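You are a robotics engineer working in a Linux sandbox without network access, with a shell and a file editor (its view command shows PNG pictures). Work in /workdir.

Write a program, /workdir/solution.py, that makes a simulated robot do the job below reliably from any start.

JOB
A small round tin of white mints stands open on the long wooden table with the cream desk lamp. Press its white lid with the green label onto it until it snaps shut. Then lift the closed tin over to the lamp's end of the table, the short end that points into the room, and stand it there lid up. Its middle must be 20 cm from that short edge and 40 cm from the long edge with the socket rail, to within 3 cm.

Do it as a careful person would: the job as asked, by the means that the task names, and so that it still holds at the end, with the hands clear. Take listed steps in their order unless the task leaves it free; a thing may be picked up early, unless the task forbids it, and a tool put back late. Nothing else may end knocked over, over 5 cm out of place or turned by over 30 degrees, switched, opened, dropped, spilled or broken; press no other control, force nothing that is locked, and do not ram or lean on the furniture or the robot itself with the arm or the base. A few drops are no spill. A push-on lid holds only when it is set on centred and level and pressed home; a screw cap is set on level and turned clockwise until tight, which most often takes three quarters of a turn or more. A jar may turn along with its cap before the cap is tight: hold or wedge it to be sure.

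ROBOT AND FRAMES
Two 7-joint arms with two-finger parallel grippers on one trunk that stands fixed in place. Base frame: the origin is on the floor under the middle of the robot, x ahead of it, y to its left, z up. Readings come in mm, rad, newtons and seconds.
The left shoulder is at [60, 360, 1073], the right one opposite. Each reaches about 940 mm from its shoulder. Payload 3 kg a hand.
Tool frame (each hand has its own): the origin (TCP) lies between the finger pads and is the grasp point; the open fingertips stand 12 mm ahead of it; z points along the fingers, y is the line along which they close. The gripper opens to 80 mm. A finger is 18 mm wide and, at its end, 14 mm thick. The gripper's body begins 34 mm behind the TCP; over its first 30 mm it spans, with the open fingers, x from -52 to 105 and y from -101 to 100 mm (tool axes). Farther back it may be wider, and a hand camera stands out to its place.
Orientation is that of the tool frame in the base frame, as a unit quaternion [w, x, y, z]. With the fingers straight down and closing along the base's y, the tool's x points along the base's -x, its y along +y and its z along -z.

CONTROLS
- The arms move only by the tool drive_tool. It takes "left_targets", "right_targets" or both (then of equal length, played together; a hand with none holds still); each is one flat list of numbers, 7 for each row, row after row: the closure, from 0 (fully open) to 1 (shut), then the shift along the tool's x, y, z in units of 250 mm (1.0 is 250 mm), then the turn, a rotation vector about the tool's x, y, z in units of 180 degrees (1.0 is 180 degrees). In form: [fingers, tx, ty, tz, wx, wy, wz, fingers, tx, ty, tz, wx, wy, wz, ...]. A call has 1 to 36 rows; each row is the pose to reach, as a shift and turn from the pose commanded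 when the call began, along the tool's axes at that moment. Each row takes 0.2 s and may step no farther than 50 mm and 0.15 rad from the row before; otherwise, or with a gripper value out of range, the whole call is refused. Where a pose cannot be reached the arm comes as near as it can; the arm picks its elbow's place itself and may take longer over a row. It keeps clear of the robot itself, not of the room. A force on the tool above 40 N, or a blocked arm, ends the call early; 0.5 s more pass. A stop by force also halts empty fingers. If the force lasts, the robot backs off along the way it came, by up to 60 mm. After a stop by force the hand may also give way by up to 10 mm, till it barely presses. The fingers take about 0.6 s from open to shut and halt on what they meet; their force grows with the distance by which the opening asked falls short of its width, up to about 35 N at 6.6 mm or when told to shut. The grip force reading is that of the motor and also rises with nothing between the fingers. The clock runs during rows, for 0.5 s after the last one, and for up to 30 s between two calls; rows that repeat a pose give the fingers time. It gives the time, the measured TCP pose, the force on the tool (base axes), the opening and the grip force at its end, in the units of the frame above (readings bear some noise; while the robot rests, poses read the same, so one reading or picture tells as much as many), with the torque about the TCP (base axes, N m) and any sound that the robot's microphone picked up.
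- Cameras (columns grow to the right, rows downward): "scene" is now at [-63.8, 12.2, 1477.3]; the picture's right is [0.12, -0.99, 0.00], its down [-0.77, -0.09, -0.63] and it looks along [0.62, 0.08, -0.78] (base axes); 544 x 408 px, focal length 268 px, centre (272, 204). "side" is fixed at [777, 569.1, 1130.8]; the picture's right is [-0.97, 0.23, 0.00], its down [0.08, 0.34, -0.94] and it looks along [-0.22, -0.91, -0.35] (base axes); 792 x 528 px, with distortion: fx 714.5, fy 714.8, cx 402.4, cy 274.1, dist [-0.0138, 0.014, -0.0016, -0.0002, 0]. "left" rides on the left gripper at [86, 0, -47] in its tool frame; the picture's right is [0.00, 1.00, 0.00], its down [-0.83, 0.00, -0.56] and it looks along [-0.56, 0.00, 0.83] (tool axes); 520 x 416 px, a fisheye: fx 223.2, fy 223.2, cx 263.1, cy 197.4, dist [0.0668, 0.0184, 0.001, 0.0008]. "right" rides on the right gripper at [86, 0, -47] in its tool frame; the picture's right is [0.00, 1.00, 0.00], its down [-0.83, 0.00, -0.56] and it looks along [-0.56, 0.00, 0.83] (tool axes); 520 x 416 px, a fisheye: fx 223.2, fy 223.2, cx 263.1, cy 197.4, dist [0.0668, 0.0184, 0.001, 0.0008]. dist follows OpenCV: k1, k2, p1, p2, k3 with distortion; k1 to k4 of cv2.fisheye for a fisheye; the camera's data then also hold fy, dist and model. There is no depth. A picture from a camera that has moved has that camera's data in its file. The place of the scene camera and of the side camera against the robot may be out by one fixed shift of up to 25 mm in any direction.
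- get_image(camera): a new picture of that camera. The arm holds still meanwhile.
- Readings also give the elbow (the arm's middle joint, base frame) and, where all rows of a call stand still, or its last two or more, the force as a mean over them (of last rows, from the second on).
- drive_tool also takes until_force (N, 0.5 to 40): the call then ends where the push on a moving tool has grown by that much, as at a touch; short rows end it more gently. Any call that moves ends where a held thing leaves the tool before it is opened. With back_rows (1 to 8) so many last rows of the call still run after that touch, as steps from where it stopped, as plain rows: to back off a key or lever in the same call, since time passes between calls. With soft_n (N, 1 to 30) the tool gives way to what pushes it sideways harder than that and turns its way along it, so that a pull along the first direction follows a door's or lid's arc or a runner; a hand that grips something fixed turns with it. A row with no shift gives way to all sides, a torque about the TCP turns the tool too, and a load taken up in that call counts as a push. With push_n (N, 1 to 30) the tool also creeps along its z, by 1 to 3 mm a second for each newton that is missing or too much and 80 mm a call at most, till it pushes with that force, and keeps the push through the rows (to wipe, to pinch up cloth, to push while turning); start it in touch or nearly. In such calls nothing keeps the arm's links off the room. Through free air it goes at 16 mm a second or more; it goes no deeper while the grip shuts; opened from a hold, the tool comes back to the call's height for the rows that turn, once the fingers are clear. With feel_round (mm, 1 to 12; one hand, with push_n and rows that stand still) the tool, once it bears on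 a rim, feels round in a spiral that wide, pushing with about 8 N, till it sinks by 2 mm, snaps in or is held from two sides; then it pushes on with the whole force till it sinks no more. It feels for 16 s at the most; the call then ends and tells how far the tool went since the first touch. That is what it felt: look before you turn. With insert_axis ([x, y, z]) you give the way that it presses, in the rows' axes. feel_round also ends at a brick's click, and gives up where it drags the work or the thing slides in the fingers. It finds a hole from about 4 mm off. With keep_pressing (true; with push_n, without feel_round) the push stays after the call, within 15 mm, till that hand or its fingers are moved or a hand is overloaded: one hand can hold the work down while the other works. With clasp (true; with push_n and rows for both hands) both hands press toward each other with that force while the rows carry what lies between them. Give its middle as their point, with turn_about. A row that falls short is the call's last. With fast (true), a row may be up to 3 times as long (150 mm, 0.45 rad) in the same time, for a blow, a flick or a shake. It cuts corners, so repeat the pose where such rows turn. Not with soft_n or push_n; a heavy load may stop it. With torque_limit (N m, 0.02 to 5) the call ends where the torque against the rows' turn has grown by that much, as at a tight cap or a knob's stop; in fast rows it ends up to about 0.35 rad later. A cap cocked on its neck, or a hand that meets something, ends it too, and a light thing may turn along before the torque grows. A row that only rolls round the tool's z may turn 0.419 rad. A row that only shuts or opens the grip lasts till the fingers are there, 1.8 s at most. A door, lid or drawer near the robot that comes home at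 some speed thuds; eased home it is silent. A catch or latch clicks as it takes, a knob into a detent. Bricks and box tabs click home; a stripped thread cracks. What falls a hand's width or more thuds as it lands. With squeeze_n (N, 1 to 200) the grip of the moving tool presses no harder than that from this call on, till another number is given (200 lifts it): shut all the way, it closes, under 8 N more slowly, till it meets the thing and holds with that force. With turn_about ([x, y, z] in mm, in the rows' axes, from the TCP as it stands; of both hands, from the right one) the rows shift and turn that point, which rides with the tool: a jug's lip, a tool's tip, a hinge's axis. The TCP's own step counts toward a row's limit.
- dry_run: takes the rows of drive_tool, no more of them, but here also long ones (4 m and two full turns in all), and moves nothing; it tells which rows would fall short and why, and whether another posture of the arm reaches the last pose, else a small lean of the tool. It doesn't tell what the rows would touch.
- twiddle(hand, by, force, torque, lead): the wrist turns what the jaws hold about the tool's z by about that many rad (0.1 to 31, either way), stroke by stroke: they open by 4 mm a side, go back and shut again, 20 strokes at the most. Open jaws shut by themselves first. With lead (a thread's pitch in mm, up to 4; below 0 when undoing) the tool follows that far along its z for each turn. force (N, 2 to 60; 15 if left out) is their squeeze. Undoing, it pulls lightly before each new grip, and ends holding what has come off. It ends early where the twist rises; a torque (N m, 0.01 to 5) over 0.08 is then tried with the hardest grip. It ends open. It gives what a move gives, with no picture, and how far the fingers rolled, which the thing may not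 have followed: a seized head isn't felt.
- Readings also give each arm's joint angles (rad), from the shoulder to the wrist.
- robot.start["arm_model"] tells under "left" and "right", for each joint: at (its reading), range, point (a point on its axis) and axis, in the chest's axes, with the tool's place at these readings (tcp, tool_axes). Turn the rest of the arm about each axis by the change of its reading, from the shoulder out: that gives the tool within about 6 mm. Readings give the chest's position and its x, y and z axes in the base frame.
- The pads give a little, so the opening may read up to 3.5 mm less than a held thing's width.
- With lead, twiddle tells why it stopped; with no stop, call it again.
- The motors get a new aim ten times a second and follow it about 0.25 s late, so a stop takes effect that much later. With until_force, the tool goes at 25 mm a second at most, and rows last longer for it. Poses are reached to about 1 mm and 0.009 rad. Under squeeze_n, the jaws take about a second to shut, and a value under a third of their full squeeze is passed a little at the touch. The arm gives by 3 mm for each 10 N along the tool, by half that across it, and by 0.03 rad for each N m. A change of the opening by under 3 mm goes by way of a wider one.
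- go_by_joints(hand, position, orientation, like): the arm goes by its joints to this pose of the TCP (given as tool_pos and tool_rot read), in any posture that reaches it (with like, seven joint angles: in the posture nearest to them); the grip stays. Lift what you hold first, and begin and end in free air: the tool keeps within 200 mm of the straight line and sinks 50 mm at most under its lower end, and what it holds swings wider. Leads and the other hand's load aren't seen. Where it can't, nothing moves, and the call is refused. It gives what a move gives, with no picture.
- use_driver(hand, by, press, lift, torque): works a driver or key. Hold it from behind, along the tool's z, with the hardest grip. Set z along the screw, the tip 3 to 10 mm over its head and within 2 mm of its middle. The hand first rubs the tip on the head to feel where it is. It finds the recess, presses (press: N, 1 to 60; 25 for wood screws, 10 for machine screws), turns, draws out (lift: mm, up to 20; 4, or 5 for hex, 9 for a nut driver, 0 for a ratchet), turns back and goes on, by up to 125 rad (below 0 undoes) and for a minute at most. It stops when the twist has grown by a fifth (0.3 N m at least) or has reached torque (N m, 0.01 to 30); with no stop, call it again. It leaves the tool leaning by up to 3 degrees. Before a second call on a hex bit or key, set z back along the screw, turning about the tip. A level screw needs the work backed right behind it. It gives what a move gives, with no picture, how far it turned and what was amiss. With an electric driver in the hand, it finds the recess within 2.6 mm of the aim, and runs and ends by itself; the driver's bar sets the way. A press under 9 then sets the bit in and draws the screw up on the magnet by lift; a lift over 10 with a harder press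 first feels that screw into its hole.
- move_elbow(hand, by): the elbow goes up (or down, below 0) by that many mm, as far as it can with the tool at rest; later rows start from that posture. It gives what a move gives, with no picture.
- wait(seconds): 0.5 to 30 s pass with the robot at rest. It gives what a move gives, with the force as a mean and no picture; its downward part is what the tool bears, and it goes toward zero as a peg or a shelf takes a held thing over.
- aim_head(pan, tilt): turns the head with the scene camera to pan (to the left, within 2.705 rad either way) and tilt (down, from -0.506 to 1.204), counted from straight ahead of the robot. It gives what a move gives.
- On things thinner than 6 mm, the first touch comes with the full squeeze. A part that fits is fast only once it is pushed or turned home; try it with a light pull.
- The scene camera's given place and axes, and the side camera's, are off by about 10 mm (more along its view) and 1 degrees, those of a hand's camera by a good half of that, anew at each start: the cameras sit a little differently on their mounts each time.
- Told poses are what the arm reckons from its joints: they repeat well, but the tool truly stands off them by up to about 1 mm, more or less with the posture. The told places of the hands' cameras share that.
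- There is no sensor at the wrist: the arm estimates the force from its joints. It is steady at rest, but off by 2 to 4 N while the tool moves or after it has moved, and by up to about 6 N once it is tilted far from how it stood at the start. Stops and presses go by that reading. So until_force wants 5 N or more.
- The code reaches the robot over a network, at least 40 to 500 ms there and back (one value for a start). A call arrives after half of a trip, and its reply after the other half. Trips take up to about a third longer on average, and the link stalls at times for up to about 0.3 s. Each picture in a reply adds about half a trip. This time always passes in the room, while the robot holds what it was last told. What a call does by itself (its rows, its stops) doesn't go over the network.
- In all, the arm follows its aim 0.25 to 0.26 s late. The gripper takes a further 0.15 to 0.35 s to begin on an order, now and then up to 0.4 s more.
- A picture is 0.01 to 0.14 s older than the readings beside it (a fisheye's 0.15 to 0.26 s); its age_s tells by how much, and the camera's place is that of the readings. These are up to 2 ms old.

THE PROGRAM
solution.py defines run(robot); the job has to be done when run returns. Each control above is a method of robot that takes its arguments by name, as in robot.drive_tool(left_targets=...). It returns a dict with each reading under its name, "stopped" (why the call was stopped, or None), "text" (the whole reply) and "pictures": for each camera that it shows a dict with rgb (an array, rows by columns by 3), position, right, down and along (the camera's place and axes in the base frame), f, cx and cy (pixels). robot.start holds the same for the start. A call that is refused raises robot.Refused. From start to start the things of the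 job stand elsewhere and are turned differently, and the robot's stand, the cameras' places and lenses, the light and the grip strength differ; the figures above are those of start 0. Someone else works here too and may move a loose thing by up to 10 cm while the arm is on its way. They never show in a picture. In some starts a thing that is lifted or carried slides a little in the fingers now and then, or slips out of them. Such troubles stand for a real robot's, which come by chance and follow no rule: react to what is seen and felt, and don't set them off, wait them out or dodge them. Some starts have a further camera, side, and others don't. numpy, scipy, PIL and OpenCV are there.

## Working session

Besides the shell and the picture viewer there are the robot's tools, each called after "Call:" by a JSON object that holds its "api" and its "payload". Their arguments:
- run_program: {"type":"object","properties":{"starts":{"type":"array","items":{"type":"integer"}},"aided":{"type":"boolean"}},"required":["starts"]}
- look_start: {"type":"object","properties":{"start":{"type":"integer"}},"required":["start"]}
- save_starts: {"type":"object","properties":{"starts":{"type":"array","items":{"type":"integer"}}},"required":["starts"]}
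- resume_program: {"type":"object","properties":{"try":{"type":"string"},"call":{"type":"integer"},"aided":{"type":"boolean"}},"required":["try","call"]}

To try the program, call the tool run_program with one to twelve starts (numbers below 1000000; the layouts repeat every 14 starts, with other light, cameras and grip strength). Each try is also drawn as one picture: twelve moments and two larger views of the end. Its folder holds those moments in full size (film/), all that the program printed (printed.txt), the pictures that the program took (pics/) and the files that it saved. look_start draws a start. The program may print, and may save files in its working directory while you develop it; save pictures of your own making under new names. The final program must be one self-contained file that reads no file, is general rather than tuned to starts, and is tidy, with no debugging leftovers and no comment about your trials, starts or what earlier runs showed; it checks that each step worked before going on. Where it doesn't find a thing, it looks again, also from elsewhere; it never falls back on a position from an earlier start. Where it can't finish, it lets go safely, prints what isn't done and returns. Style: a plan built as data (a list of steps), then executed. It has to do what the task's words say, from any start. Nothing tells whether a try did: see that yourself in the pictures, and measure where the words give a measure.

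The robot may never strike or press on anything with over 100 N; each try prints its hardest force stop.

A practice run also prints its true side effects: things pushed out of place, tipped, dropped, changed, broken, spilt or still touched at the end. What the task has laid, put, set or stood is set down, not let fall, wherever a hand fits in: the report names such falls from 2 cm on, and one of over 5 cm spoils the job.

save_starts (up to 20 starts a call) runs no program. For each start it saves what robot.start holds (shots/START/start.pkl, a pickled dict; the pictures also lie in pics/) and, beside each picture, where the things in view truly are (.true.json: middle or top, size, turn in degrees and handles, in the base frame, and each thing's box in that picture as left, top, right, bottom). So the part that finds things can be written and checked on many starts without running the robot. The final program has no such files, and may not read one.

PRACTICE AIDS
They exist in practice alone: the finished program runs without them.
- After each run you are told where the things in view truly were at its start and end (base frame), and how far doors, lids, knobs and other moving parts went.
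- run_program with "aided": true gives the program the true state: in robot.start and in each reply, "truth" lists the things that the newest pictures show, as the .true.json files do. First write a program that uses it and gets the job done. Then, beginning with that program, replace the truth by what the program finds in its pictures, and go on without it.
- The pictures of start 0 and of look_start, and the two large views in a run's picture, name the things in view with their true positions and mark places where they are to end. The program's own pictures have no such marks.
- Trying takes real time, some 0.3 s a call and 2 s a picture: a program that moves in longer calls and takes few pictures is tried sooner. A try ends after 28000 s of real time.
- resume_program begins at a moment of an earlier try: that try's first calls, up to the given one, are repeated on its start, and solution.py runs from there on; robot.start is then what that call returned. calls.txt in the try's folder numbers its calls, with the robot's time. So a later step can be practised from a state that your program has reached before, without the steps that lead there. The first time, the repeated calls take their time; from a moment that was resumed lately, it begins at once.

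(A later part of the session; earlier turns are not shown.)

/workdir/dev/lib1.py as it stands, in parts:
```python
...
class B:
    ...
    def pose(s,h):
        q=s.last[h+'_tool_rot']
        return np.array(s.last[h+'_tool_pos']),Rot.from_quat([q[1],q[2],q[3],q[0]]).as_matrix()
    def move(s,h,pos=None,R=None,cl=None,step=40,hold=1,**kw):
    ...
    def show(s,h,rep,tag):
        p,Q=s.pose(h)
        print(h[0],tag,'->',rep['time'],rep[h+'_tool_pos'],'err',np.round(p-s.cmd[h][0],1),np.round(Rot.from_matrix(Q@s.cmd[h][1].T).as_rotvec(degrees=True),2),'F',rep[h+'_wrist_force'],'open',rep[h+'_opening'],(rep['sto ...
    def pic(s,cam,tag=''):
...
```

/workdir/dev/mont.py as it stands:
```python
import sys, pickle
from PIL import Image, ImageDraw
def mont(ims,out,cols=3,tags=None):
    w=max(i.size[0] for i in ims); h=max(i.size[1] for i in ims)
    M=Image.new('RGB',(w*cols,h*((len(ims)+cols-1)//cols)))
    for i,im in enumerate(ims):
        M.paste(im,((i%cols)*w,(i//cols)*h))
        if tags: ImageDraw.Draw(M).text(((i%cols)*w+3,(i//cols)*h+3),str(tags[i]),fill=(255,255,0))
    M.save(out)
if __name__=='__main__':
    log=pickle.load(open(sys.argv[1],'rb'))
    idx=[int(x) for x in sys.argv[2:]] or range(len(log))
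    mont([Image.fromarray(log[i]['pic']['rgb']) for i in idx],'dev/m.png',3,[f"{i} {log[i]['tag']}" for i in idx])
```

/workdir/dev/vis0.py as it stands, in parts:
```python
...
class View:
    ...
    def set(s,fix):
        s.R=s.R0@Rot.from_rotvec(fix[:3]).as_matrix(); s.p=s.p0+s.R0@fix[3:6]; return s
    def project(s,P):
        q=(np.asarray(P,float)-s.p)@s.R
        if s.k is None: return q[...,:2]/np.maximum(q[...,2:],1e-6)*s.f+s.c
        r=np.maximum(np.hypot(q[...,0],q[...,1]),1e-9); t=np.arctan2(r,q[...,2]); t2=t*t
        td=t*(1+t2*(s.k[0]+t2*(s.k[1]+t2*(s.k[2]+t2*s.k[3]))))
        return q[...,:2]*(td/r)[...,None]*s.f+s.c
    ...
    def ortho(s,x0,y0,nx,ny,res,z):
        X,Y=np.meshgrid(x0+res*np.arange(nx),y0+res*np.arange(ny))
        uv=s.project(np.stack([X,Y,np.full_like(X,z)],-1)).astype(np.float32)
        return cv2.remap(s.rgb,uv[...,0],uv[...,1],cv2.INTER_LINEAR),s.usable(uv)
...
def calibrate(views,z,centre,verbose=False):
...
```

Call:
{"api": "run_program", "payload": {"starts": [12,9,3,0], "aided": true}}

```text
start 12: the program ran to its end; ended at 69 s after 65 calls; force stops 1, the hardest at 40 N; side effects: none; picture: runs/005_start12/film.png
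truly, at the start (base frame, mm): mint tin middle [819.0, 27.0, 760.0], turned -150.0 degrees; work wing top [1117.0, -198.0, 750.0], turned -135.0 degrees; mint tin lid middle [813.0, -247.0, 753.0], turned -135.0 degrees; mint middle [809.0, 41.0, 757.0], turned -150.0 degrees; mint middle [804.0, 19.0, 757.0], turned -150.0 degrees; desk lamp middle [905.0, 297.0, 946.0], turned -45.0 degrees; mint middle [833.0, 36.0, 757.0], turned -150.0 degrees; mint middle [828.0, 13.0, 757.0], turned -150.0 degrees; session card middle [898.0, 120.0, 751.0], turned -43.0 degrees; lamp switch middle [908.0, 300.0, 774.0], turned to -12.0 degrees (shut -12.0, open 12.0)
truly, at the end (base frame, mm): mint tin middle [820.0, 29.0, 760.0], turned -150.0 degrees; work wing top [1117.0, -198.0, 750.0], turned -135.0 degrees; mint tin lid middle [820.0, 29.0, 769.0], turned -117.0 degrees; mint middle [806.0, 20.0, 757.0], turned -150.0 degrees; mint middle [829.0, 14.0, 757.0], turned -150.0 degrees; mint middle [811.0, 43.0, 757.0], turned -150.0 degrees; mint middle [835.0, 38.0, 757.0], turned -150.0 degrees; session card middle [898.0, 120.0, 751.0], turned -43.0 degrees; disc tray middle [969.0, -71.0, 755.0], turned -36.0 degrees; music disc middle [969.0, -71.0, 757.0], turned -36.0 degrees; lamp switch middle [908.0, 300.0, 774.0], turned to -12.0 degrees (shut -12.0, open 12.0); desk lamp middle [905.0, 297.0, 946.0], turned -45.0 degrees; disc player play key middle [1097.0, -74.0, 777.0], slid to -0.0 (shut 0.0, open 2.0); disc player next key middle [1116.0, -93.0, 777.0], slid to -0.0 (shut 0.0, open 2.0); disc tray middle [1078.0, -180.0, 755.0], turned -45.0 degrees; music disc middle [1078.0, -180.0, 757.0], turned -45.0 degrees
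truly, parts that move: lamp switch turns from -12 (shut) to 12 (open) degrees: -12 at the start, -12 to -12 on the way, -12 at the end; disc player play key slides from 0 (shut) to 2 (open) mm: -0 at the start, -0 to -0 on the way, -0 at the end; disc player next key slides from 0 (shut) to 2 (open) mm: -0 at the start, -0 to -0 on the way, -0 at the end; disc player stop key slides from 0 (shut) to 2 (open) mm: -0 at the start, -0 to -0 on the way, -0 at the end; disc player lid turns from 0 (shut) to 100 (open) degrees: -0 at the start, -0 to -0 on the way, -0 at the end
stopped in row 7 (right hand): the force on the tool passed its limit  
r move [ 813.  -247.   766.2] {} -> 45.9 [812.5, -247.3, 766.4] err [-0.5 -0.3  0.2] [ 0.15 -0.03  0.13] F [-0.5, 0.9, -2.1] open 80.0  
r move [ 813.  -247.   766.2] {} -> 47.7 [812.5, -247.2, 766.4] err [-0.5 -0.2  0.2] [ 0.15 -0.03  0.13] F [-0.6, 1.1, -2.4] open 74.2  
r move [ 813.  -247.   806.2] {} -> 49.2 [812.5, -247.2, 806.1] err [-0.5 -0.2 -0.1] [ 0.15 -0.03  0.13] F [-0.4, -0.2, -2.1] open 74.2  
r move [819.   27.  811.2] {} -> 52.0 [817.9, 26.7, 812.4] err [-1.1 -0.3  1.2] [ 0.28 -0.03  0.08] F [1.2, -0.9, -2.5] open 74.2  
r move [819.   27.  796.2] {} -> 53.1 [817.9, 26.8, 797.3] err [-1.1 -0.2  1.1] [ 0.28 -0.03  0.08] F [-0.2, 0.1, -3.5] open 74.2  
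r move [819.   27.  790.2] {} -> 54.2 [817.8, 26.5, 791.7] err [-1.2 -0.5  1.5] [ 0.28 -0.03  0.08] F [-0.1, -0.4, -1.6] open 74.2  
r move [819.5  27.  790.2] {} -> 55.3 [818.4, 26.8, 791.5] err [-1.1 -0.2  1.3] [ 0.28 -0.03  0.08] F [0.8, 0.6, -1.3] open 74.2  
r move [820.   27.  790.2] {} -> 56.3 [818.4, 26.8, 791.5] err [-1.6 -0.2  1.3] [ 0.28 -0.03  0.08] F [0.5, 0.2, -1.7] open 74.2  
r move [819.5  27.  790.2] {} -> 57.3 [818.4, 26.8, 791.5] err [-1.1 -0.2  1.3] [ 0.28 -0.03  0.08] F [0.4, 0.4, -1.6] open 74.2  
r move [819.   27.  790.2] {} -> 58.2 [818.4, 26.8, 791.5] err [-0.6 -0.2  1.3] [ 0.28 -0.03  0.08] F [0.5, 0.6, -1.4] open 74.2  
r move [819.   27.5 790.2] {} -> 59.2 [818.3, 26.8, 791.5] err [-0.7 -0.7  1.3] [ 0.28 -0.03  0.08] F [0.5, 0.7, -1.2] open 74.2  
r move [819.   27.  790.2] {} -> 60.2 [818.4, 26.8, 791.5] err [-0.6 -0.2  1.3] [ 0.28 -0.03  0.08] F [0.5, 0.8, -1.4] open 74.2  
r wait -> 61.8 [818.4, 26.8, 791.5] err [-0.6 -0.2  1.3] [ 0.28 -0.03  0.08] F [0.5, 0.7, -0.9] open 74.2  
r move [819.   27.  774.2] {'until_force': 6} -> 64.0 [818.8, 27.0, 783.1] err [-0.2  0.   0. ] [ 0.2  -0.16  0.06] F [1.6, 0.6, -0.5] open 74.2 stopped in row 8 (right hand): the force on the tool changed by as muc 
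z0 766.2
r move [819.   27.  767.1] {'until_force': 20} -> 66.4 [820.6, 28.0, 781.0] err [ 1.6  1.  13.9] [ 0.91 -0.62  0.08] F [-2.1, -2.2, 17.4] open 74.2  snap
r move [820.6  28.  781. ] {} -> 67.9 [819.2, 28.0, 780.5] err [-1.4  0.  -0.5] [0.34 0.22 0.11] F [-1.3, -1.2, -0.3] open 80.0  
r move [820.6  28.  821. ] {} -> 69.0 [819.6, 27.8, 820.4] err [-1.  -0.2 -0.6] [0.34 0.22 0.11] F [0.3, 0.7, -4.2] open 80.0  
[([820.0, 29.0, 760.0], 0, [750.0, 769.0]), ([820.0, 29.0, 769.0], 0, [766.0, 773.0])]

start 9: the program ran to its end; ended at 90 s after 65 calls; force stops 0; side effects: none; picture: runs/005_start9/film.png
truly, at the start (base frame, mm): mint tin middle [788.0, 57.0, 760.0], turned 54.0 degrees; work wing top [1117.0, -198.0, 750.0], turned -135.0 degrees; mint tin lid middle [813.0, -247.0, 753.0], turned -135.0 degrees; mint middle [779.0, 43.0, 757.0], turned 54.0 degrees; mint middle [774.0, 67.0, 757.0], turned 54.0 degrees; mint middle [803.0, 49.0, 757.0], turned 54.0 degrees; mint middle [798.0, 71.0, 757.0], turned 54.0 degrees; disc tray middle [969.0, -71.0, 755.0], turned -36.0 degrees; music disc middle [969.0, -71.0, 757.0], turned -36.0 degrees; desk lamp middle [905.0, 297.0, 946.0], turned -45.0 degrees; session card middle [898.0, 120.0, 751.0], turned -43.0 degrees
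truly, at the end (base frame, mm): mint tin middle [789.0, 58.0, 760.0], turned 54.0 degrees; work wing top [1117.0, -198.0, 750.0], turned -135.0 degrees; mint tin lid middle [789.0, 58.0, 769.0], turned -114.0 degrees; mint middle [776.0, 67.0, 757.0], turned 54.0 degrees; mint middle [780.0, 43.0, 757.0], turned 54.0 degrees; mint middle [800.0, 71.0, 757.0], turned 54.0 degrees; mint middle [804.0, 49.0, 757.0], turned 54.0 degrees; session card middle [898.0, 120.0, 751.0], turned -43.0 degrees; disc tray middle [969.0, -71.0, 755.0], turned -36.0 degrees; music disc middle [969.0, -71.0, 757.0], turned -36.0 degrees; lamp switch middle [908.0, 300.0, 774.0], turned to -12.0 degrees (shut -12.0, open 12.0); desk lamp middle [905.0, 297.0, 946.0], turned -45.0 degrees; disc player play key middle [1097.0, -74.0, 777.0], slid to -0.0 (shut 0.0, open 2.0); disc player next key middle [1116.0, -93.0, 777.0], slid to -0.0 (shut 0.0, open 2.0); disc tray middle [1078.0, -180.0, 755.0], turned -45.0 degrees; disc player middle [1153.0, -7.0, 768.0], turned -45.0 degrees
truly, parts that move: lamp switch turns from -12 (shut) to 12 (open) degrees: -12 at the start, -12 to -12 on the way, -12 at the end; disc player play key slides from 0 (shut) to 2 (open) mm: -0 at the start, -0 to -0 on the way, -0 at the end; disc player next key slides from 0 (shut) to 2 (open) mm: -0 at the start, -0 to -0 on the way, -0 at the end; disc player lid turns from 0 (shut) to 100 (open) degrees: -0 at the start, -0 to -0 on the way, -0 at the end; disc player stop key slides from 0 (shut) to 2 (open) mm: -0 at the start, -0 to -0 on the way, -0 at the end
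ed by as muc 
r move [ 813.  -247.   765.6] {} -> 59.8 [813.2, -247.2, 765.6] err [ 0.2 -0.2  0. ] [-0.02 -0.15 -0.08] F [0.1, -0.4, 0.5] open 79.9  
r move [ 813.  -247.   765.6] {} -> 61.9 [813.3, -247.2, 765.6] err [ 0.3 -0.2  0. ] [-0.02 -0.15 -0.08] F [0.1, -0.3, 0.4] open 73.9  
r move [ 813.  -247.   805.6] {} -> 63.9 [813.0, -246.6, 805.5] err [ 0.   0.4 -0.1] [-0.02 -0.15 -0.08] F [-1.2, 1.7, 1.2] open 73.9  
r move [788.   57.  810.6] {} -> 67.5 [788.2, 56.9, 810.3] err [ 0.2 -0.1 -0.3] [ 0.11 -0.27 -0.08] F [-1.5, 0.5, 1.5] open 73.9  
r move [788.   57.  795.6] {} -> 69.2 [788.0, 56.5, 795.6] err [ 0.  -0.5  0. ] [-0.03 -0.19 -0.09] F [-0.7, 0.2, 1.3] open 73.9  
r move [788.   57.  789.6] {} -> 70.9 [788.3, 56.5, 789.2] err [ 0.3 -0.5 -0.4] [-0.03 -0.19 -0.09] F [-0.6, 1.1, 1.5] open 73.9  
r move [788.5  57.  789.6] {} -> 72.5 [788.3, 56.4, 789.3] err [-0.2 -0.6 -0.3] [-0.03 -0.19 -0.09] F [-0.5, 1.1, 1.5] open 73.9  
r move [789.   57.  789.6] {} -> 73.8 [789.0, 56.6, 789.2] err [ 0.  -0.4 -0.4] [-0.03 -0.19 -0.09] F [-1.2, 0.5, 1.5] open 73.9  
r move [788.5  57.  789.6] {} -> 75.0 [789.0, 56.5, 789.3] err [ 0.5 -0.5 -0.3] [-0.03 -0.19 -0.09] F [-1.1, 0.5, 1.3] open 73.9  
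r move [788.   57.  789.6] {} -> 76.2 [788.4, 56.7, 789.3] err [ 0.4 -0.3 -0.3] [-0.03 -0.19 -0.09] F [-0.6, 0.7, 0.7] open 73.9  
r move [788.   57.5 789.6] {} -> 77.4 [788.2, 57.4, 789.2] err [ 0.2 -0.1 -0.4] [-0.03 -0.19 -0.09] F [0.1, 1.0, 1.0] open 73.9  
r move [788.   57.  789.6] {} -> 78.6 [788.2, 57.4, 789.2] err [ 0.2  0.4 -0.4] [-0.03 -0.19 -0.09] F [0.2, 0.9, 1.0] open 73.9  
r wait -> 80.4 [788.2, 57.4, 789.2] err [ 0.2  0.4 -0.4] [-0.03 -0.19 -0.09] F [0.0, 0.8, 1.0] open 73.9  
r move [788.   57.  773.6] {'until_force': 6} -> 82.6 [788.7, 56.9, 782.3] err [ 0.7 -0.1  0. ] [-0.03 -0.19 -0.09] F [-0.2, 2.1, 2.5] open 73.9 stopped in row 7 (right hand): the force on the tool changed by as muc 
z0 765.6
r move [788.   57.  766.3] {'until_force': 20} -> 85.7 [789.6, 57.7, 781.2] err [1.6 0.7 0. ] [ 0.11 -0.27 -0.08] F [-0.4, 1.5, 4.4] open 73.9 stopped in row 8 (right hand): the force on the tool changed by as muc snap
r move [789.6  57.7 781.2] {} -> 87.8 [789.5, 57.4, 780.1] err [-0.1 -0.3 -1.1] [ 0.11 -0.27 -0.08] F [-1.3, 1.5, 2.2] open 79.9  
r move [789.6  57.7 821.2] {} -> 89.2 [789.9, 57.7, 820.1] err [ 0.3  0.  -1.1] [ 0.11 -0.27 -0.08] F [-1.0, 0.4, 1.2] open 79.9  
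[([789.0, 58.0, 760.0], 0, [750.0, 769.0]), ([789.0, 58.0, 769.0], 0, [766.0, 773.0])]

start 3: the program ran to its end; ended at 72 s after 65 calls; force stops 0; side effects: mint tin is still touched; mint is still touched; mint is still touched; picture: runs/005_start3/film.png
truly, at the start (base frame, mm): mint tin middle [670.0, -83.0, 760.0], turned -59.0 degrees; work wing top [1153.0, -163.0, 750.0], turned -135.0 degrees; mint middle [657.0, -93.0, 757.0], turned -59.0 degrees; mint middle [679.0, -98.0, 757.0], turned -59.0 degrees; mint middle [661.0, -69.0, 757.0], turned -59.0 degrees; mint middle [685.0, -74.0, 757.0], turned -59.0 degrees; mint tin lid middle [849.0, -212.0, 753.0], turned -135.0 degrees
truly, at the end (base frame, mm): mint tin middle [672.0, -81.0, 798.0], turned -61.0 degrees; mint middle [685.0, -72.0, 796.0], turned -61.0 degrees; mint middle [658.0, -92.0, 796.0], turned -61.0 degrees; mint middle [683.0, -101.0, 796.0], turned -55.0 degrees; mint middle [661.0, -61.0, 796.0], turned -63.0 degrees; mint tin lid middle [849.0, -213.0, 753.0], turned -141.0 degrees; disc tray middle [1004.0, -35.0, 755.0], turned -36.0 degrees; music disc middle [1004.0, -35.0, 757.0], turned -36.0 degrees; session card middle [933.0, 156.0, 751.0], turned -43.0 degrees; disc tray middle [1114.0, -145.0, 755.0], turned -45.0 degrees; music disc middle [1114.0, -145.0, 757.0], turned -45.0 degrees
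truly, parts that move: lamp switch turns from -12 (shut) to 12 (open) degrees: -12 at the start, -12 to -12 on the way, -12 at the end; disc player play key slides from 0 (shut) to 2 (open) mm: -0 at the start, -0 to -0 on the way, -0 at the end; disc player next key slides from 0 (shut) to 2 (open) mm: -0 at the start, -0 to -0 on the way, -0 at the end; disc player stop key slides from 0 (shut) to 2 (open) mm: -0 at the start, -0 to -0 on the way, -0 at the end; disc player lid turns from 0 (shut) to 100 (open) degrees: -0 at the start, -0 to -0 on the way, -0 at the end
 9 (right hand): the force on the tool changed by as muc 
r move [ 849.  -212.   763.9] {} -> 47.3 [849.1, -212.6, 764.1] err [ 0.1 -0.6  0.2] [ 0.1  -0.02 -0.17] F [1.0, 1.6, -0.1] open 79.9  
r move [ 849.  -212.   763.9] {} -> 49.1 [848.6, -211.7, 764.1] err [-0.4  0.3  0.2] [ 0.1  -0.02 -0.17] F [0.1, 1.7, 0.0] open 73.7  
r move [ 849.  -212.   803.9] {} -> 51.4 [849.0, -212.0, 803.2] err [0. 0. 0.] [ 0.1  -0.02 -0.17] F [0.7, 0.5, 0.6] open 0.0 stopped in row 4 (right hand): the held thing left the tool; the comma 
r move [670.  -83.  808.9] {} -> 54.0 [670.9, -82.2, 809.9] err [0.9 0.8 1. ] [-0.01 -0.11 -0.28] F [-0.7, 2.5, 2.8] open 0.0  
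r move [670.  -83.  793.9] {} -> 55.2 [670.8, -82.1, 794.1] err [0.8 0.9 0.2] [-0.04  0.01 -0.27] F [-0.8, 0.1, 1.6] open 0.0  
r move [670.  -83.  787.9] {} -> 56.4 [670.6, -82.1, 788.2] err [0.6 0.9 0.3] [-0.04  0.01 -0.27] F [0.7, 2.1, 1.5] open 0.0  
r move [670.5 -83.  787.9] {} -> 57.6 [670.6, -82.2, 788.2] err [0.1 0.8 0.3] [-0.04  0.01 -0.27] F [0.6, 2.3, 0.7] open 0.0  
r move [671.  -83.  787.9] {} -> 58.6 [671.7, -82.3, 788.1] err [0.7 0.7 0.2] [-0.04  0.01 -0.27] F [0.6, 2.4, 0.4] open 0.0  
r move [670.5 -83.  787.9] {} -> 59.7 [671.8, -82.3, 788.2] err [1.3 0.7 0.3] [-0.04  0.01 -0.27] F [0.5, 1.5, 1.2] open 0.0  
r move [670.  -83.  787.9] {} -> 60.7 [670.9, -82.2, 788.2] err [0.9 0.8 0.3] [-0.04  0.01 -0.27] F [-0.5, 3.4, 0.9] open 0.0  
r move [670.  -82.5 787.9] {} -> 61.7 [670.5, -81.2, 788.2] err [0.5 1.3 0.3] [-0.04  0.01 -0.27] F [0.2, 1.4, -0.4] open 0.0  
r move [670.  -83.  787.9] {} -> 62.7 [670.7, -82.3, 788.2] err [0.7 0.7 0.3] [-0.04  0.01 -0.27] F [-0.7, 1.3, 0.5] open 0.0  
r wait -> 64.3 [670.7, -82.3, 788.2] err [0.7 0.7 0.3] [-0.04  0.01 -0.27] F [-0.5, 1.2, 0.6] open 0.0  
r move [670.  -83.  771.9] {'until_force': 6} -> 66.6 [670.4, -82.1, 772.7] err [0.4 0.9 0.8] [-0.04  0.01 -0.27] F [-0.6, 1.4, 1.0] open 0.0  
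z0 763.9
r move [670.  -83.  755.9] {'until_force': 20} -> 68.9 [672.3, -81.5, 772.3] err [2.3 1.5 0.4] [ 0.26 -0.28 -0.27] F [-0.7, 1.1, 3.5] open 0.0 stopped in row 7 (right hand): the force on the tool changed by as muc 
r move [672.3 -81.5 772.3] {} -> 70.5 [673.7, -80.1, 772.8] err [1.4 1.4 0.5] [ 0.01 -0.22 -0.28] F [-1.5, -0.2, 3.6] open 33.8  
r move [672.3 -81.5 812.3] {} -> 71.7 [673.2, -80.2, 811.6] err [ 0.9  1.3 -0.7] [ 0.22 -0.06 -0.38] F [0.5, 0.1, -0.8] open 34.3  
[([672.0, -81.0, 799.0], 0, [789.0, 809.0]), ([849.0, -213.0, 753.0], 0, [750.0, 757.0])]

start 0: the program ran to its end; ended at 78 s after 65 calls; force stops 0; side effects: none; picture: runs/005_start0/film.png
truly, at the start (base frame, mm): mint tin middle [672.0, -257.0, 760.0], turned 67.0 degrees; work wing top [1153.0, -233.0, 750.0], turned -135.0 degrees; mint middle [666.0, -273.0, 757.0], turned 67.0 degrees; mint middle [678.0, -242.0, 757.0], turned 67.0 degrees; mint middle [688.0, -262.0, 757.0], turned 67.0 degrees
truly, at the end (base frame, mm): mint tin middle [672.0, -257.0, 760.0], turned 67.0 degrees; work wing top [1153.0, -233.0, 750.0], turned -135.0 degrees; mint tin lid middle [672.0, -257.0, 769.0], turned -131.0 degrees; mint middle [689.0, -262.0, 757.0], turned 67.0 degrees; mint middle [667.0, -273.0, 757.0], turned 67.0 degrees; disc tray middle [1004.0, -106.0, 755.0], turned -36.0 degrees; music disc middle [1004.0, -106.0, 757.0], turned -36.0 degrees; session card middle [933.0, 85.0, 751.0], turned -43.0 degrees; disc tray middle [1114.0, -215.0, 755.0], turned -45.0 degrees; music disc middle [1114.0, -215.0, 757.0], turned -45.0 degrees
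truly, parts that move: lamp switch turns from -12 (shut) to 12 (open) degrees: -12 at the start, -12 to -12 on the way, -12 at the end; disc player play key slides from 0 (shut) to 2 (open) mm: -0 at the start, -0 to -0 on the way, -0 at the end; disc player next key slides from 0 (shut) to 2 (open) mm: -0 at the start, -0 to -0 on the way, -0 at the end; disc player stop key slides from 0 (shut) to 2 (open) mm: -0 at the start, -0 to -0 on the way, -0 at the end; disc player lid turns from 0 (shut) to 100 (open) degrees: -0 at the start, -0 to -0 on the way, -0 at the end
9.2, -283.2, 764.1] err [ 0.2 -0.2  0. ] [-0.05 -0.03  0.04] F [0.1, 1.5, -0.7] open 79.9  
r move [ 849.  -283.   764.1] {} -> 54.2 [849.1, -283.2, 763.8] err [ 0.1 -0.2 -0.3] [-0.05 -0.03  0.04] F [-0.3, 1.2, -1.2] open 74.2  
r move [ 849.  -283.   804.1] {} -> 56.0 [849.2, -283.0, 803.5] err [ 0.2  0.  -0.6] [-0.05 -0.03  0.04] F [1.0, 1.2, -1.1] open 74.2  
r move [ 672.  -257.   809.1] {} -> 58.5 [672.2, -257.8, 809.2] err [ 0.2 -0.8  0.1] [-0.17 -0.28 -0.15] F [1.0, 0.5, -0.8] open 74.2  
r move [ 672.  -257.   794.1] {} -> 59.9 [671.9, -257.0, 793.9] err [-0.1  0.  -0.2] [-0.17 -0.28 -0.15] F [-0.1, 0.4, -0.1] open 74.2  
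r move [ 672.  -257.   788.1] {} -> 61.3 [672.0, -257.0, 788.1] err [0. 0. 0.] [-0.17 -0.28 -0.15] F [0.9, 0.4, 0.4] open 74.2  
r move [ 672.5 -257.   788.1] {} -> 62.7 [672.0, -257.1, 788.1] err [-0.5 -0.1  0. ] [-0.17 -0.28 -0.15] F [0.6, 0.5, 0.7] open 74.2  
r move [ 673.  -257.   788.1] {} -> 63.9 [673.0, -257.2, 788.0] err [ 0.  -0.2 -0.1] [-0.17 -0.28 -0.15] F [0.3, 0.3, 0.3] open 74.2  
r move [ 672.5 -257.   788.1] {} -> 65.1 [673.1, -257.2, 788.1] err [ 0.6 -0.2  0. ] [-0.17 -0.28 -0.15] F [0.3, 0.2, 0.3] open 74.2  
r move [ 672.  -257.   788.1] {} -> 66.2 [672.2, -257.3, 788.1] err [ 0.2 -0.3  0. ] [-0.17 -0.28 -0.15] F [1.0, 0.8, -0.2] open 74.2  
r move [ 672.  -256.5  788.1] {} -> 67.3 [672.1, -257.3, 788.0] err [ 0.1 -0.8 -0.1] [-0.17 -0.28 -0.15] F [0.6, 0.6, 0.2] open 74.2  
r move [ 672.  -257.   788.1] {} -> 68.5 [672.1, -257.3, 788.1] err [ 0.1 -0.3  0. ] [-0.17 -0.28 -0.15] F [0.8, 0.4, 0.1] open 74.2  
r wait -> 70.2 [672.1, -257.3, 788.1] err [ 0.1 -0.3  0. ] [-0.17 -0.28 -0.15] F [1.1, 0.1, 0.1] open 74.2  
r move [ 672.  -257.   772.1] {'until_force': 6} -> 72.3 [672.2, -256.9, 780.6] err [0.2 0.1 0. ] [-0.17 -0.28 -0.15] F [-0.1, 1.1, 1.2] open 74.2 stopped in row 7 (right hand): the force on the tool changed by as muc 
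z0 764.1
r move [ 672.  -257.   764.6] {'until_force': 20} -> 74.8 [673.0, -256.6, 779.5] err [1.  0.4 0. ] [-0.06 -0.27 -0.03] F [0.4, 0.6, 2.7] open 74.2 stopped in row 7 (right hand): the force on the tool changed by as muc snap
r move [ 673.  -256.6  779.5] {} -> 76.7 [672.8, -256.6, 778.2] err [-0.2  0.  -1.3] [-0.06 -0.27 -0.03] F [0.1, 0.5, 0.0] open 79.9  
r move [ 673.  -256.6  819.5] {} -> 77.8 [672.9, -257.1, 818.3] err [-0.1 -0.5 -1.2] [-0.07 -0.16 -0.04] F [-0.1, 0.9, 0.4] open 79.9  
[([672.0, -257.0, 760.0], 0, [750.0, 769.0]), ([672.0, -257.0, 769.0], 0, [766.0, 773.0])]
```

```bash
cd /workdir; for s in 12 9 3; do grep -A11 "^lean" runs/005_start$s/printed.txt | cut -c1-200 | sed -n '1p;7,10p'; done; cat > dev/t2.py <<'E'
import sys,pickle,time; sys.path.insert(0,'dev')
from vis0 import *; from mont import *
X={}
for s in (12,9,3,0):
    log=pickle.load(open(f'runs/005_start{s}/log.pkl','rb'))
    for tag,sl in (('calL',slice(2,None)),('calR',slice(1,None))):
        V=[View(l['pic']) for l in log if l['tag']==tag]
        x=calibrate(V[sl],750,(640,-30)); x2=calibrate(V,750,(640,-30)); X[s,tag]=x
        print(s,tag,np.round(np.degrees(x[:3]),2),np.round(x[3:],2),np.round(np.degrees(x2[:3]),2),np.round(x2[3:],2))
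    if s in(12,3):
        ims=[]
        for l in [log[0],log[1],log[7],log[6]]:
            v=View(l['pic'])
            x=X[s,'calL' if l['cam']=='left' else 'calR']
            if l['cam']!='scene': v.set(x)
            im,ok=v.ortho(200,-450,520,600,2.0,x[6]); im[~ok]//=2; ims.append(Image.fromarray(im[::-1]))
        if s==12: I=ims[:2]+ims[3:]
        else: I+=ims[:3]
mont(I,'dev/m.png',3)
pickle.dump(X,open('dev/X.pkl','wb'))
E
python3 dev/t2.py
```

```text
lean 21.0
r move [ 813. -247.  785.] {} -> 40.3 [813.1, -247.2, 785.2] err [ 0.1 -0.2  0.2] [ 0.15 -0.03  0.13] F [-0.5, 1.0, -0.3] open 80.0  
r move [ 813. -247.  780.] {} -> 41.4 [812.8, -247.0, 779.6] err [-0.2  0.  -0.4] [ 0.15 -0.03  0.13] F [-0.1, 2.1, -1.5] open 80.0  
r wait -> 42.9 [812.8, -247.1, 779.8] err [-0.2 -0.1 -0.2] [ 0.15 -0.03  0.13] F [-0.3, 1.4, -1.8] open 80.0  
r move [ 813. -247.  755.] {'until_force': 6} -> 44.8 [812.4, -247.5, 765.2] err [-0.6 -0.5  0. ] [ 0.15 -0.03  0.13] F [-0.9, 1.7, -2.6] open 80.0 stopped in row 7 (right hand): the force on the tool
lean 16.0
r move [ 813. -247.  785.] {} -> 52.1 [813.2, -247.0, 785.1] err [0.2 0.  0.1] [-0.02 -0.15 -0.08] F [0.1, 0.6, -0.1] open 79.9  
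r move [ 813. -247.  780.] {} -> 53.8 [813.1, -247.1, 780.4] err [ 0.1 -0.1  0.4] [-0.02 -0.15 -0.08] F [0.0, 0.7, 2.2] open 79.9  
r wait -> 55.6 [813.0, -247.2, 780.3] err [ 0.  -0.2  0.3] [-0.02 -0.15 -0.08] F [0.3, 0.7, 2.0] open 79.9  
r move [ 813. -247.  755.] {'until_force': 6} -> 58.1 [813.3, -247.1, 764.6] err [ 0.3 -0.1  0. ] [-0.02 -0.15 -0.08] F [0.2, 0.1, 1.3] open 79.9 stopped in row 9 (right hand): the force on the tool c
lean 4.0
r move [ 849. -212.  785.] {} -> 40.9 [849.2, -212.1, 785.3] err [ 0.2 -0.1  0.3] [ 0.1  -0.02 -0.17] F [1.0, -1.1, 0.7] open 79.9  
r move [ 849. -212.  780.] {} -> 42.1 [849.2, -212.1, 779.8] err [ 0.2 -0.1 -0.2] [ 0.1  -0.02 -0.17] F [0.2, 2.7, 0.9] open 79.9  
r wait -> 43.7 [849.2, -212.1, 779.7] err [ 0.2 -0.1 -0.3] [ 0.1  -0.02 -0.17] F [0.1, 2.3, 1.0] open 79.9  
r move [ 849. -212.  755.] {'until_force': 6} -> 46.1 [848.8, -212.3, 762.9] err [-0.2 -0.3  0. ] [ 0.09  0.09 -0.17] F [1.9, 2.3, 0.8] open 79.9 stopped in row 9 (right hand): the force on the tool c
12 calL [-0.71  0.65 -0.38] [-5.0000e-01 -8.4000e-01 -4.5000e-01  7.5032e+02] [-0.6   0.68 -0.35] [-5.6000e-01 -3.6000e-01 -5.7000e-01  7.5041e+02]
12 calR [ 0.15  0.05 -0.45] [  3.33   5.19  11.44 750.49] [ 0.63  0.14 -0.51] [  3.25   6.92  11.84 751.18]
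9 calL [-0.22 -0.07 -0.16] [  4.16   3.01  -1.42 748.78] [ 0.06  0.02 -0.11] [  3.75   4.23  -1.4  749.7 ]
9 calR [-0.31  0.84  0.36] [  1.28  -2.13  -3.22 750.44] [-0.22  0.93  0.35] [  1.    -1.81  -3.06 750.57]
3 calL [ 0.31 -0.03 -0.35] [  3.27  -1.79   5.97 748.27] [ 0.25 -0.21 -0.41] [  3.7   -1.39   5.73 750.65]
3 calR [-0.81  0.06 -0.24] [  3.38   2.51   1.49 751.72] [-0.66  0.4  -0.18] [  2.16   2.54   2.29 750.87]
0 calL [-0.32 -0.22  0.16] [-1.8000e-01 -9.3000e-01  1.1160e+01  7.5102e+02] [-0.28  0.08  0.26] [-1.2900e+00 -7.3000e-01  1.1170e+01  7.5106e+02]
0 calR [ 0.07 -0.06  0.15] [  2.08   2.13   5.33 750.84] [-0.05  0.11  0.16] [  1.53   1.6    5.43 750.49]
```

View /workdir/dev/m.png

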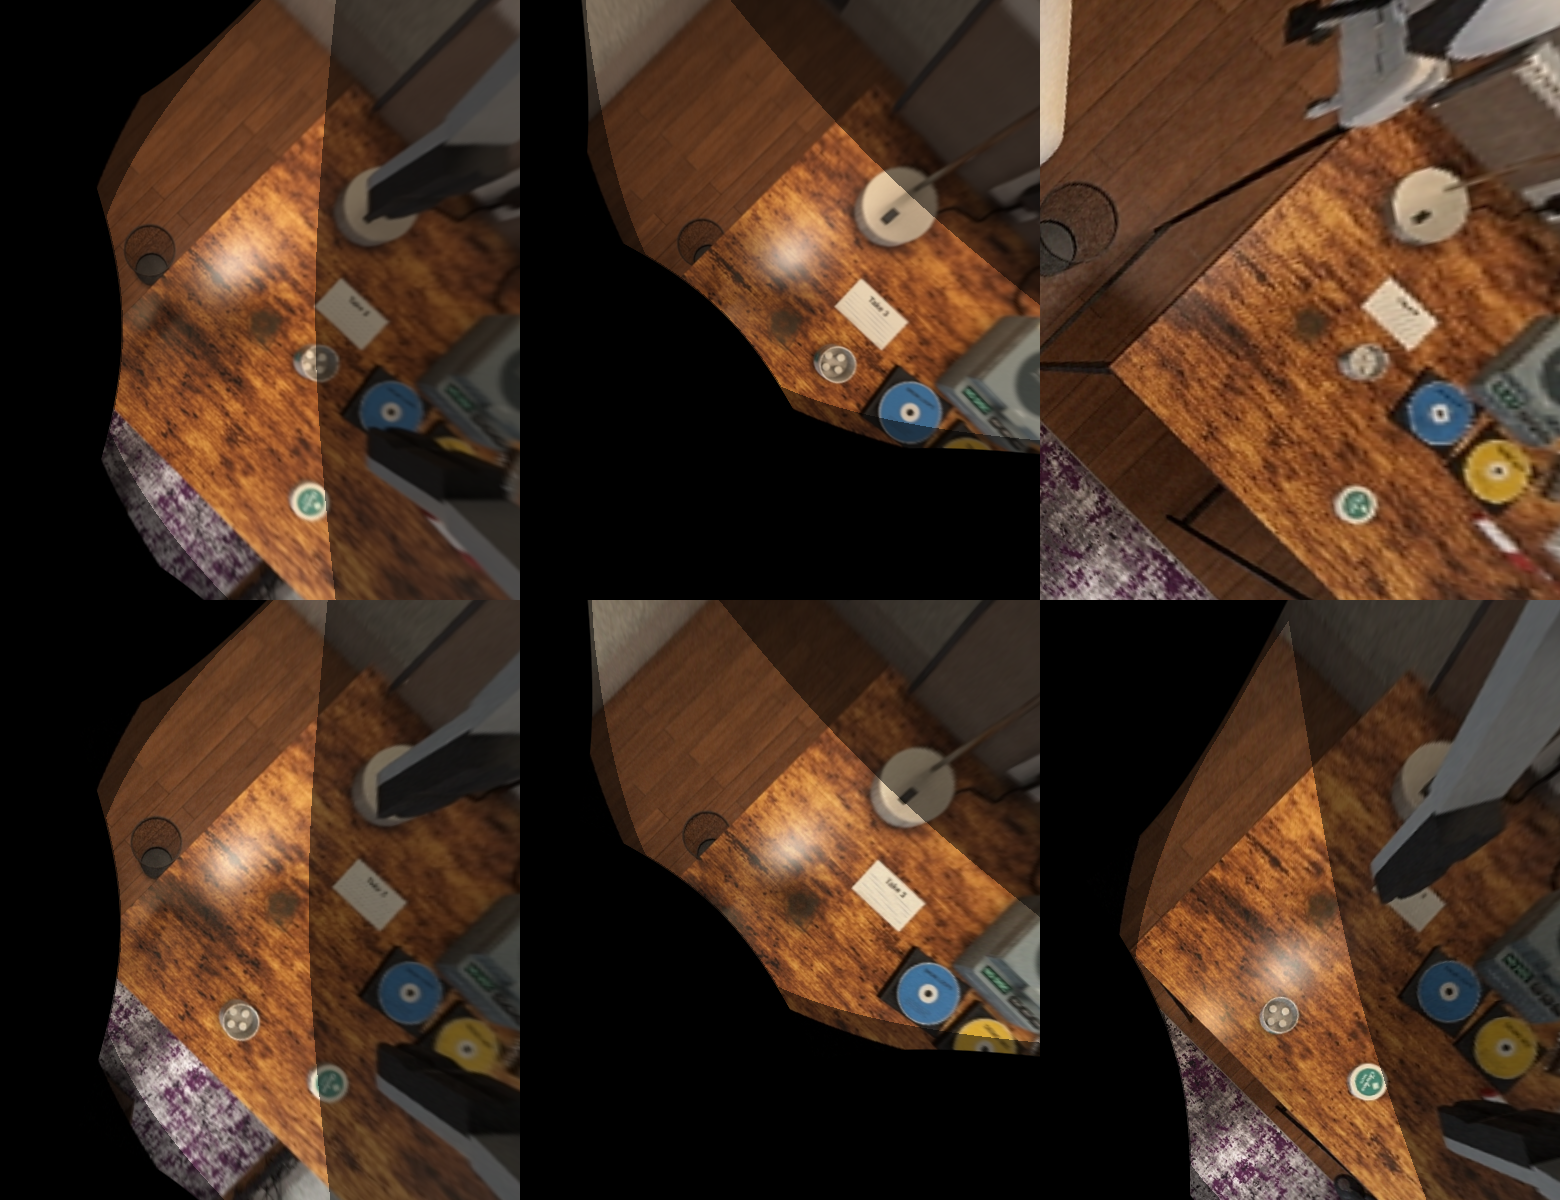

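```bash
cd /workdir; cat > dev/vis1.py <<'E'
from vis0 import *
from scipy.ndimage import map_coordinates, gaussian_filter1d
UP=np.array([0,0,1.])
def spokes(axis,n=90):
    a=np.cross([0,1.,0],axis); a/=np.linalg.norm(a); b=np.cross(axis,a)
    t=np.arange(n)*2*np.pi/n
    return np.outer(np.cos(t),a)+np.outer(np.sin(t),b)
def outline(v,top,axis,R,H):
    """unit spokes, depth share below top, tangents"""
    e=spokes(axis); d=v.p-top
    depth=(e@d>R).astype(float); tang=np.cross(axis,e)
    flat=d-axis*(d@axis); D=np.linalg.norm(flat)
    if H>10 and D>R*1.3:
        u=flat/D; w=np.cross(axis,u); c=R/D; s=np.sqrt(1-c*c)
        k=np.linspace(.15,.85,6)
        for sg in(-1,1):
            e=np.vstack([e,np.tile(c*u+sg*s*w,(6,1))]); depth=np.r_[depth,k]; tang=np.vstack([tang,np.tile(axis,(6,1))])
    return e,depth,tang
def edges(v,img,P,out,tang,reach,mask,minstep):
    uv=v.project(P); t=v.project(P+0.1*tang)-uv; t/=np.linalg.norm(t,axis=1,keepdims=True)
    n=np.column_stack([t[:,1],-t[:,0]]); n*=np.sign(((v.project(P+0.1*out)-uv)*n).sum(1))[:,None]
    s=np.arange(-reach-2,reach+2.01,0.25)
    prof=0
    for k in(-1,0,1):
        q=uv[:,None]+k*t[:,None]+s[None,:,None]*n[:,None]
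        prof=prof+map_coordinates(img,[q[...,1],q[...,0]],order=1,mode='nearest')/3
    g=-gaussian_filter1d(prof,3,axis=1,order=1,mode='nearest')*4
    i=8+np.argmax((g*np.exp(-.5*(s/reach)**2))[:,8:-8],1); r=np.arange(len(P))
    for _ in range(3): i=np.clip(i+(g[r,i+1]>g[r,i])-1*(g[r,i-1]>g[r,i]),4,len(s)-5)
    a,b,c=g[r,i-1],g[r,i],g[r,i+1]
    off=s[i]+0.25*0.5*(a-c)/np.minimum(a-2*b+c,-1e-6)
    hit=uv+off[:,None]*n
    seen=map_coordinates(mask,[uv[:,1],uv[:,0]],order=0)>0
    return hit,n,seen,seen&(b>minstep)&(b>=np.maximum(a,c)),b
def mask_of(v,rd,hand,lid=None):
    h,w=v.rgb.shape[:2]; U,V=np.meshgrid(np.arange(w),np.arange(h))
    m=((np.hypot(U-v.c[0],V-v.c[1])<258)&(V>3)&(V<335)).astype(np.uint8)
    q=rd[hand+'_tool_rot']; R=Rot.from_quat([q[1],q[2],q[3],q[0]]).as_matrix(); p=np.array(rd[hand+'_tool_pos']); o=rd[hand+'_opening']/2
    for sg in(-1,1):
        pts=[[x,sg*(o+y),z] for x in(-10,10) for y,z in((-1,13),(16,13),(-1,-12),(28,-45),(5,-45))]
        cv2.fillConvexPoly(m,cv2.convexHull(v.project(p+np.array(pts)@R.T).astype(np.int32)),0)
    if lid is not None:
        top,ax=lid; e=spokes(ax,36)
        cv2.fillConvexPoly(m,cv2.convexHull(v.project(np.vstack([top+39*e+ax,top+39*e-9*ax])).astype(np.int32)),0)
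    return m
def chans(v):
    f=v.rgb.astype(np.float32); return dict(label=-f[...,0],pale=f[...,2]-0.25*f[...,0])
def fit(vs,x0,model,prior,reaches=(8,4,2,1.5),draw=None):
    """model(x)-> top,axis,[(chan,R,H)]"""
    x=np.array(x0,float)
    for reach in reaches:
        obs=[]; top,ax,parts=model(x)
        for v,mask in vs:
            ch=chans(v)
            for k,(c,R,H) in enumerate(parts):
                e,dep,tang=outline(v,top,ax,R,H)
                hit,n,seen,ok,b=edges(v,ch[c],top+R*e-np.outer(dep*H,ax),e,tang,reach,mask,2.5)
                obs.append((v,k,e[ok],dep[ok],hit[ok],n[ok],seen.sum()))
        def res(x,raw=False):
            top,ax,parts=model(x); r=[]
            for v,k,e,dep,hit,n,_ in obs:
                c,R,H=parts[k]; e=e-np.outer(e@ax,ax); e/=np.linalg.norm(e,axis=1,keepdims=True)
                r.append(((v.project(top+R*e-np.outer(dep*H,ax))-hit)*n).sum(1))
            return r if raw else np.r_[np.concatenate(r),(x-x0)/prior]
        x=least_squares(res,x,loss='cauchy',f_scale=reach/4).x
    r=res(x,True)
    return x,[(int((abs(q)<1).sum()),int(o[-1]),round(float(np.median(abs(q))),2) if len(q) else 0) for q,o in zip(r,obs)]
def axis_of(a,b): 
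    n=np.array([a,b,1.]); return n/np.linalg.norm(n)
E
cat > dev/t3.py <<'E'
import sys,pickle,time; sys.path.insert(0,'dev')
from vis1 import *; from mont import *
np.set_printoptions(suppress=True,precision=2,linewidth=200)
X=pickle.load(open('dev/X.pkl','rb'))
for s in (12,9,3,0):
    log=pickle.load(open(f'runs/005_start{s}/log.pkl','rb'))
    V=[View(l['pic']) for l in log if l['tag']=='calR']
    x=calibrate(V,750,(640,-30)); z=x[6]; print('start',s,x[3:])
    tr=log[16]['truth']; L=tr['mint tin lid']['centre']; T=tr['mint tin']['centre']; print(L,T)
    for l in log:
        if l['tag'] in('lid','touch'):
            v=View(l['pic'],x); vs=[(v,mask_of(v,l['rd'],'right'))]
            p,q=fit(vs,[L[0],L[1],26,36,7],lambda p:(np.array([p[0],p[1],z+7]),UP,[('label',p[2],0),('pale',p[3],p[4])]),np.array([20,20,5,5,5]))
            print(' lid',l['rd']['right_tool_pos'][2],p,q)
        if l['tag'] in('tin',):
            v=View(l['pic'],x); vs=[(v,mask_of(v,l['rd'],'right'))]
            p,q=fit(vs,[T[0],T[1],34,19.5],lambda p:(np.array([p[0],p[1],z+p[3]]),UP,[('pale',p[2],p[3])]),np.array([20,20,5,5]))
            print(' tin',l['rd']['right_tool_pos'][2],p,q)
E
python3 dev/t3.py; python3 - <<'E'
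import pickle,sys
sys.path.insert(0,'dev')
from mont import *
ims=[];tags=[]
for s in (12,9):
    log=pickle.load(open(f'runs/005_start{s}/log.pkl','rb'))
    for i in (13,16,20,21,23,24): ims.append(Image.fromarray(log[i]['pic']['rgb'][60:380,60:460])); tags.append((s,i,log[i]['tag']))
mont(ims,'dev/m2.png',4,tags)
E
```

```text
start 12 [  3.25   6.92  11.84 751.18]
[813.0, -247.0, 753.0] [819.0, 27.0, 760.0]
 tin 859.8 [820.21  28.05  34.53  18.29] [(89, 102, 0.14)]
 tin 815.2 [820.13  28.17  34.74  18.21] [(92, 102, 0.13)]
 lid 849.7 [ 813.46 -246.41   26.66   35.92    7.81] [(90, 90, 0.1), (85, 90, 0.27)]
 lid 800.5 [ 812.98 -247.29   26.6    35.81    7.36] [(90, 90, 0.15), (87, 90, 0.43)]
 lid 785.2 [ 813.98 -246.76   26.86   36.17    7.32] [(90, 90, 0.21), (86, 90, 0.47)]
 lid 765.2 [ 814.52 -246.51   26.96   36.74    6.9 ] [(90, 90, 0.27), (66, 73, 0.59)]
start 9 [  1.    -1.81  -3.06 750.57]
[813.0, -247.0, 753.0] [788.0, 57.0, 760.0]
 tin 859.1 [790.83  58.49  34.23  18.6 ] [(95, 102, 0.09)]
 tin 814.9 [791.63  58.91  34.6   18.51] [(101, 102, 0.16)]
 lid 850.4 [ 814.33 -246.47   26.88   36.13    7.76] [(90, 90, 0.06), (87, 90, 0.17)]
 lid 799.9 [ 814.4  -246.69   26.91   36.06    7.59] [(90, 90, 0.08), (88, 90, 0.23)]
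 lid 785.1 [ 814.93 -246.83   26.99   36.19    7.56] [(90, 90, 0.08), (87, 90, 0.27)]
 lid 764.6 [ 814.47 -246.7    26.95   35.7     7.64] [(90, 90, 0.1), (69, 77, 0.22)]
start 3 [  2.16   2.54   2.29 750.87]
[849.0, -212.0, 753.0] [670.0, -83.0, 760.0]
 tin 860.9 [671.3  -84.48  33.66  18.99] [(98, 102, 0.15)]
 tin 815.0 [671.79 -84.77  33.85  18.51] [(94, 102, 0.17)]
 lid 849.4 [ 849.34 -213.01   26.82   36.02    8.06] [(90, 90, 0.07), (85, 90, 0.18)]
 lid 799.9 [ 847.44 -213.82   26.36   35.29    7.87] [(90, 90, 0.07), (87, 90, 0.26)]
 lid 785.3 [ 848.48 -213.63   26.53   35.5     7.76] [(90, 90, 0.1), (85, 90, 0.28)]
 lid 762.9 [ 848.68 -213.64   26.54   35.32    7.79] [(90, 90, 0.11), (69, 78, 0.27)]
start 0 [  1.53   1.6    5.43 750.49]
[849.0, -283.0, 753.0] [672.0, -257.0, 760.0]
 tin 859.8 [ 672.71 -256.57   34.35   18.29] [(98, 102, 0.08)]
 tin 815.0 [ 672.99 -256.35   34.38   18.54] [(93, 102, 0.13)]
 lid 850.0 [ 848.56 -281.99   26.85   36.19    8.19] [(90, 90, 0.06), (85, 90, 0.1)]
 lid 799.6 [ 848.72 -281.91   26.9    36.15    8.01] [(90, 90, 0.07), (87, 90, 0.16)]
 lid 784.5 [ 848.78 -282.03   26.95   36.17    7.96] [(90, 90, 0.09), (88, 90, 0.18)]
 lid 763.1 [ 848.94 -282.05   27.07   36.11    7.97] [(90, 90, 0.09), (69, 76, 0.15)]
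```

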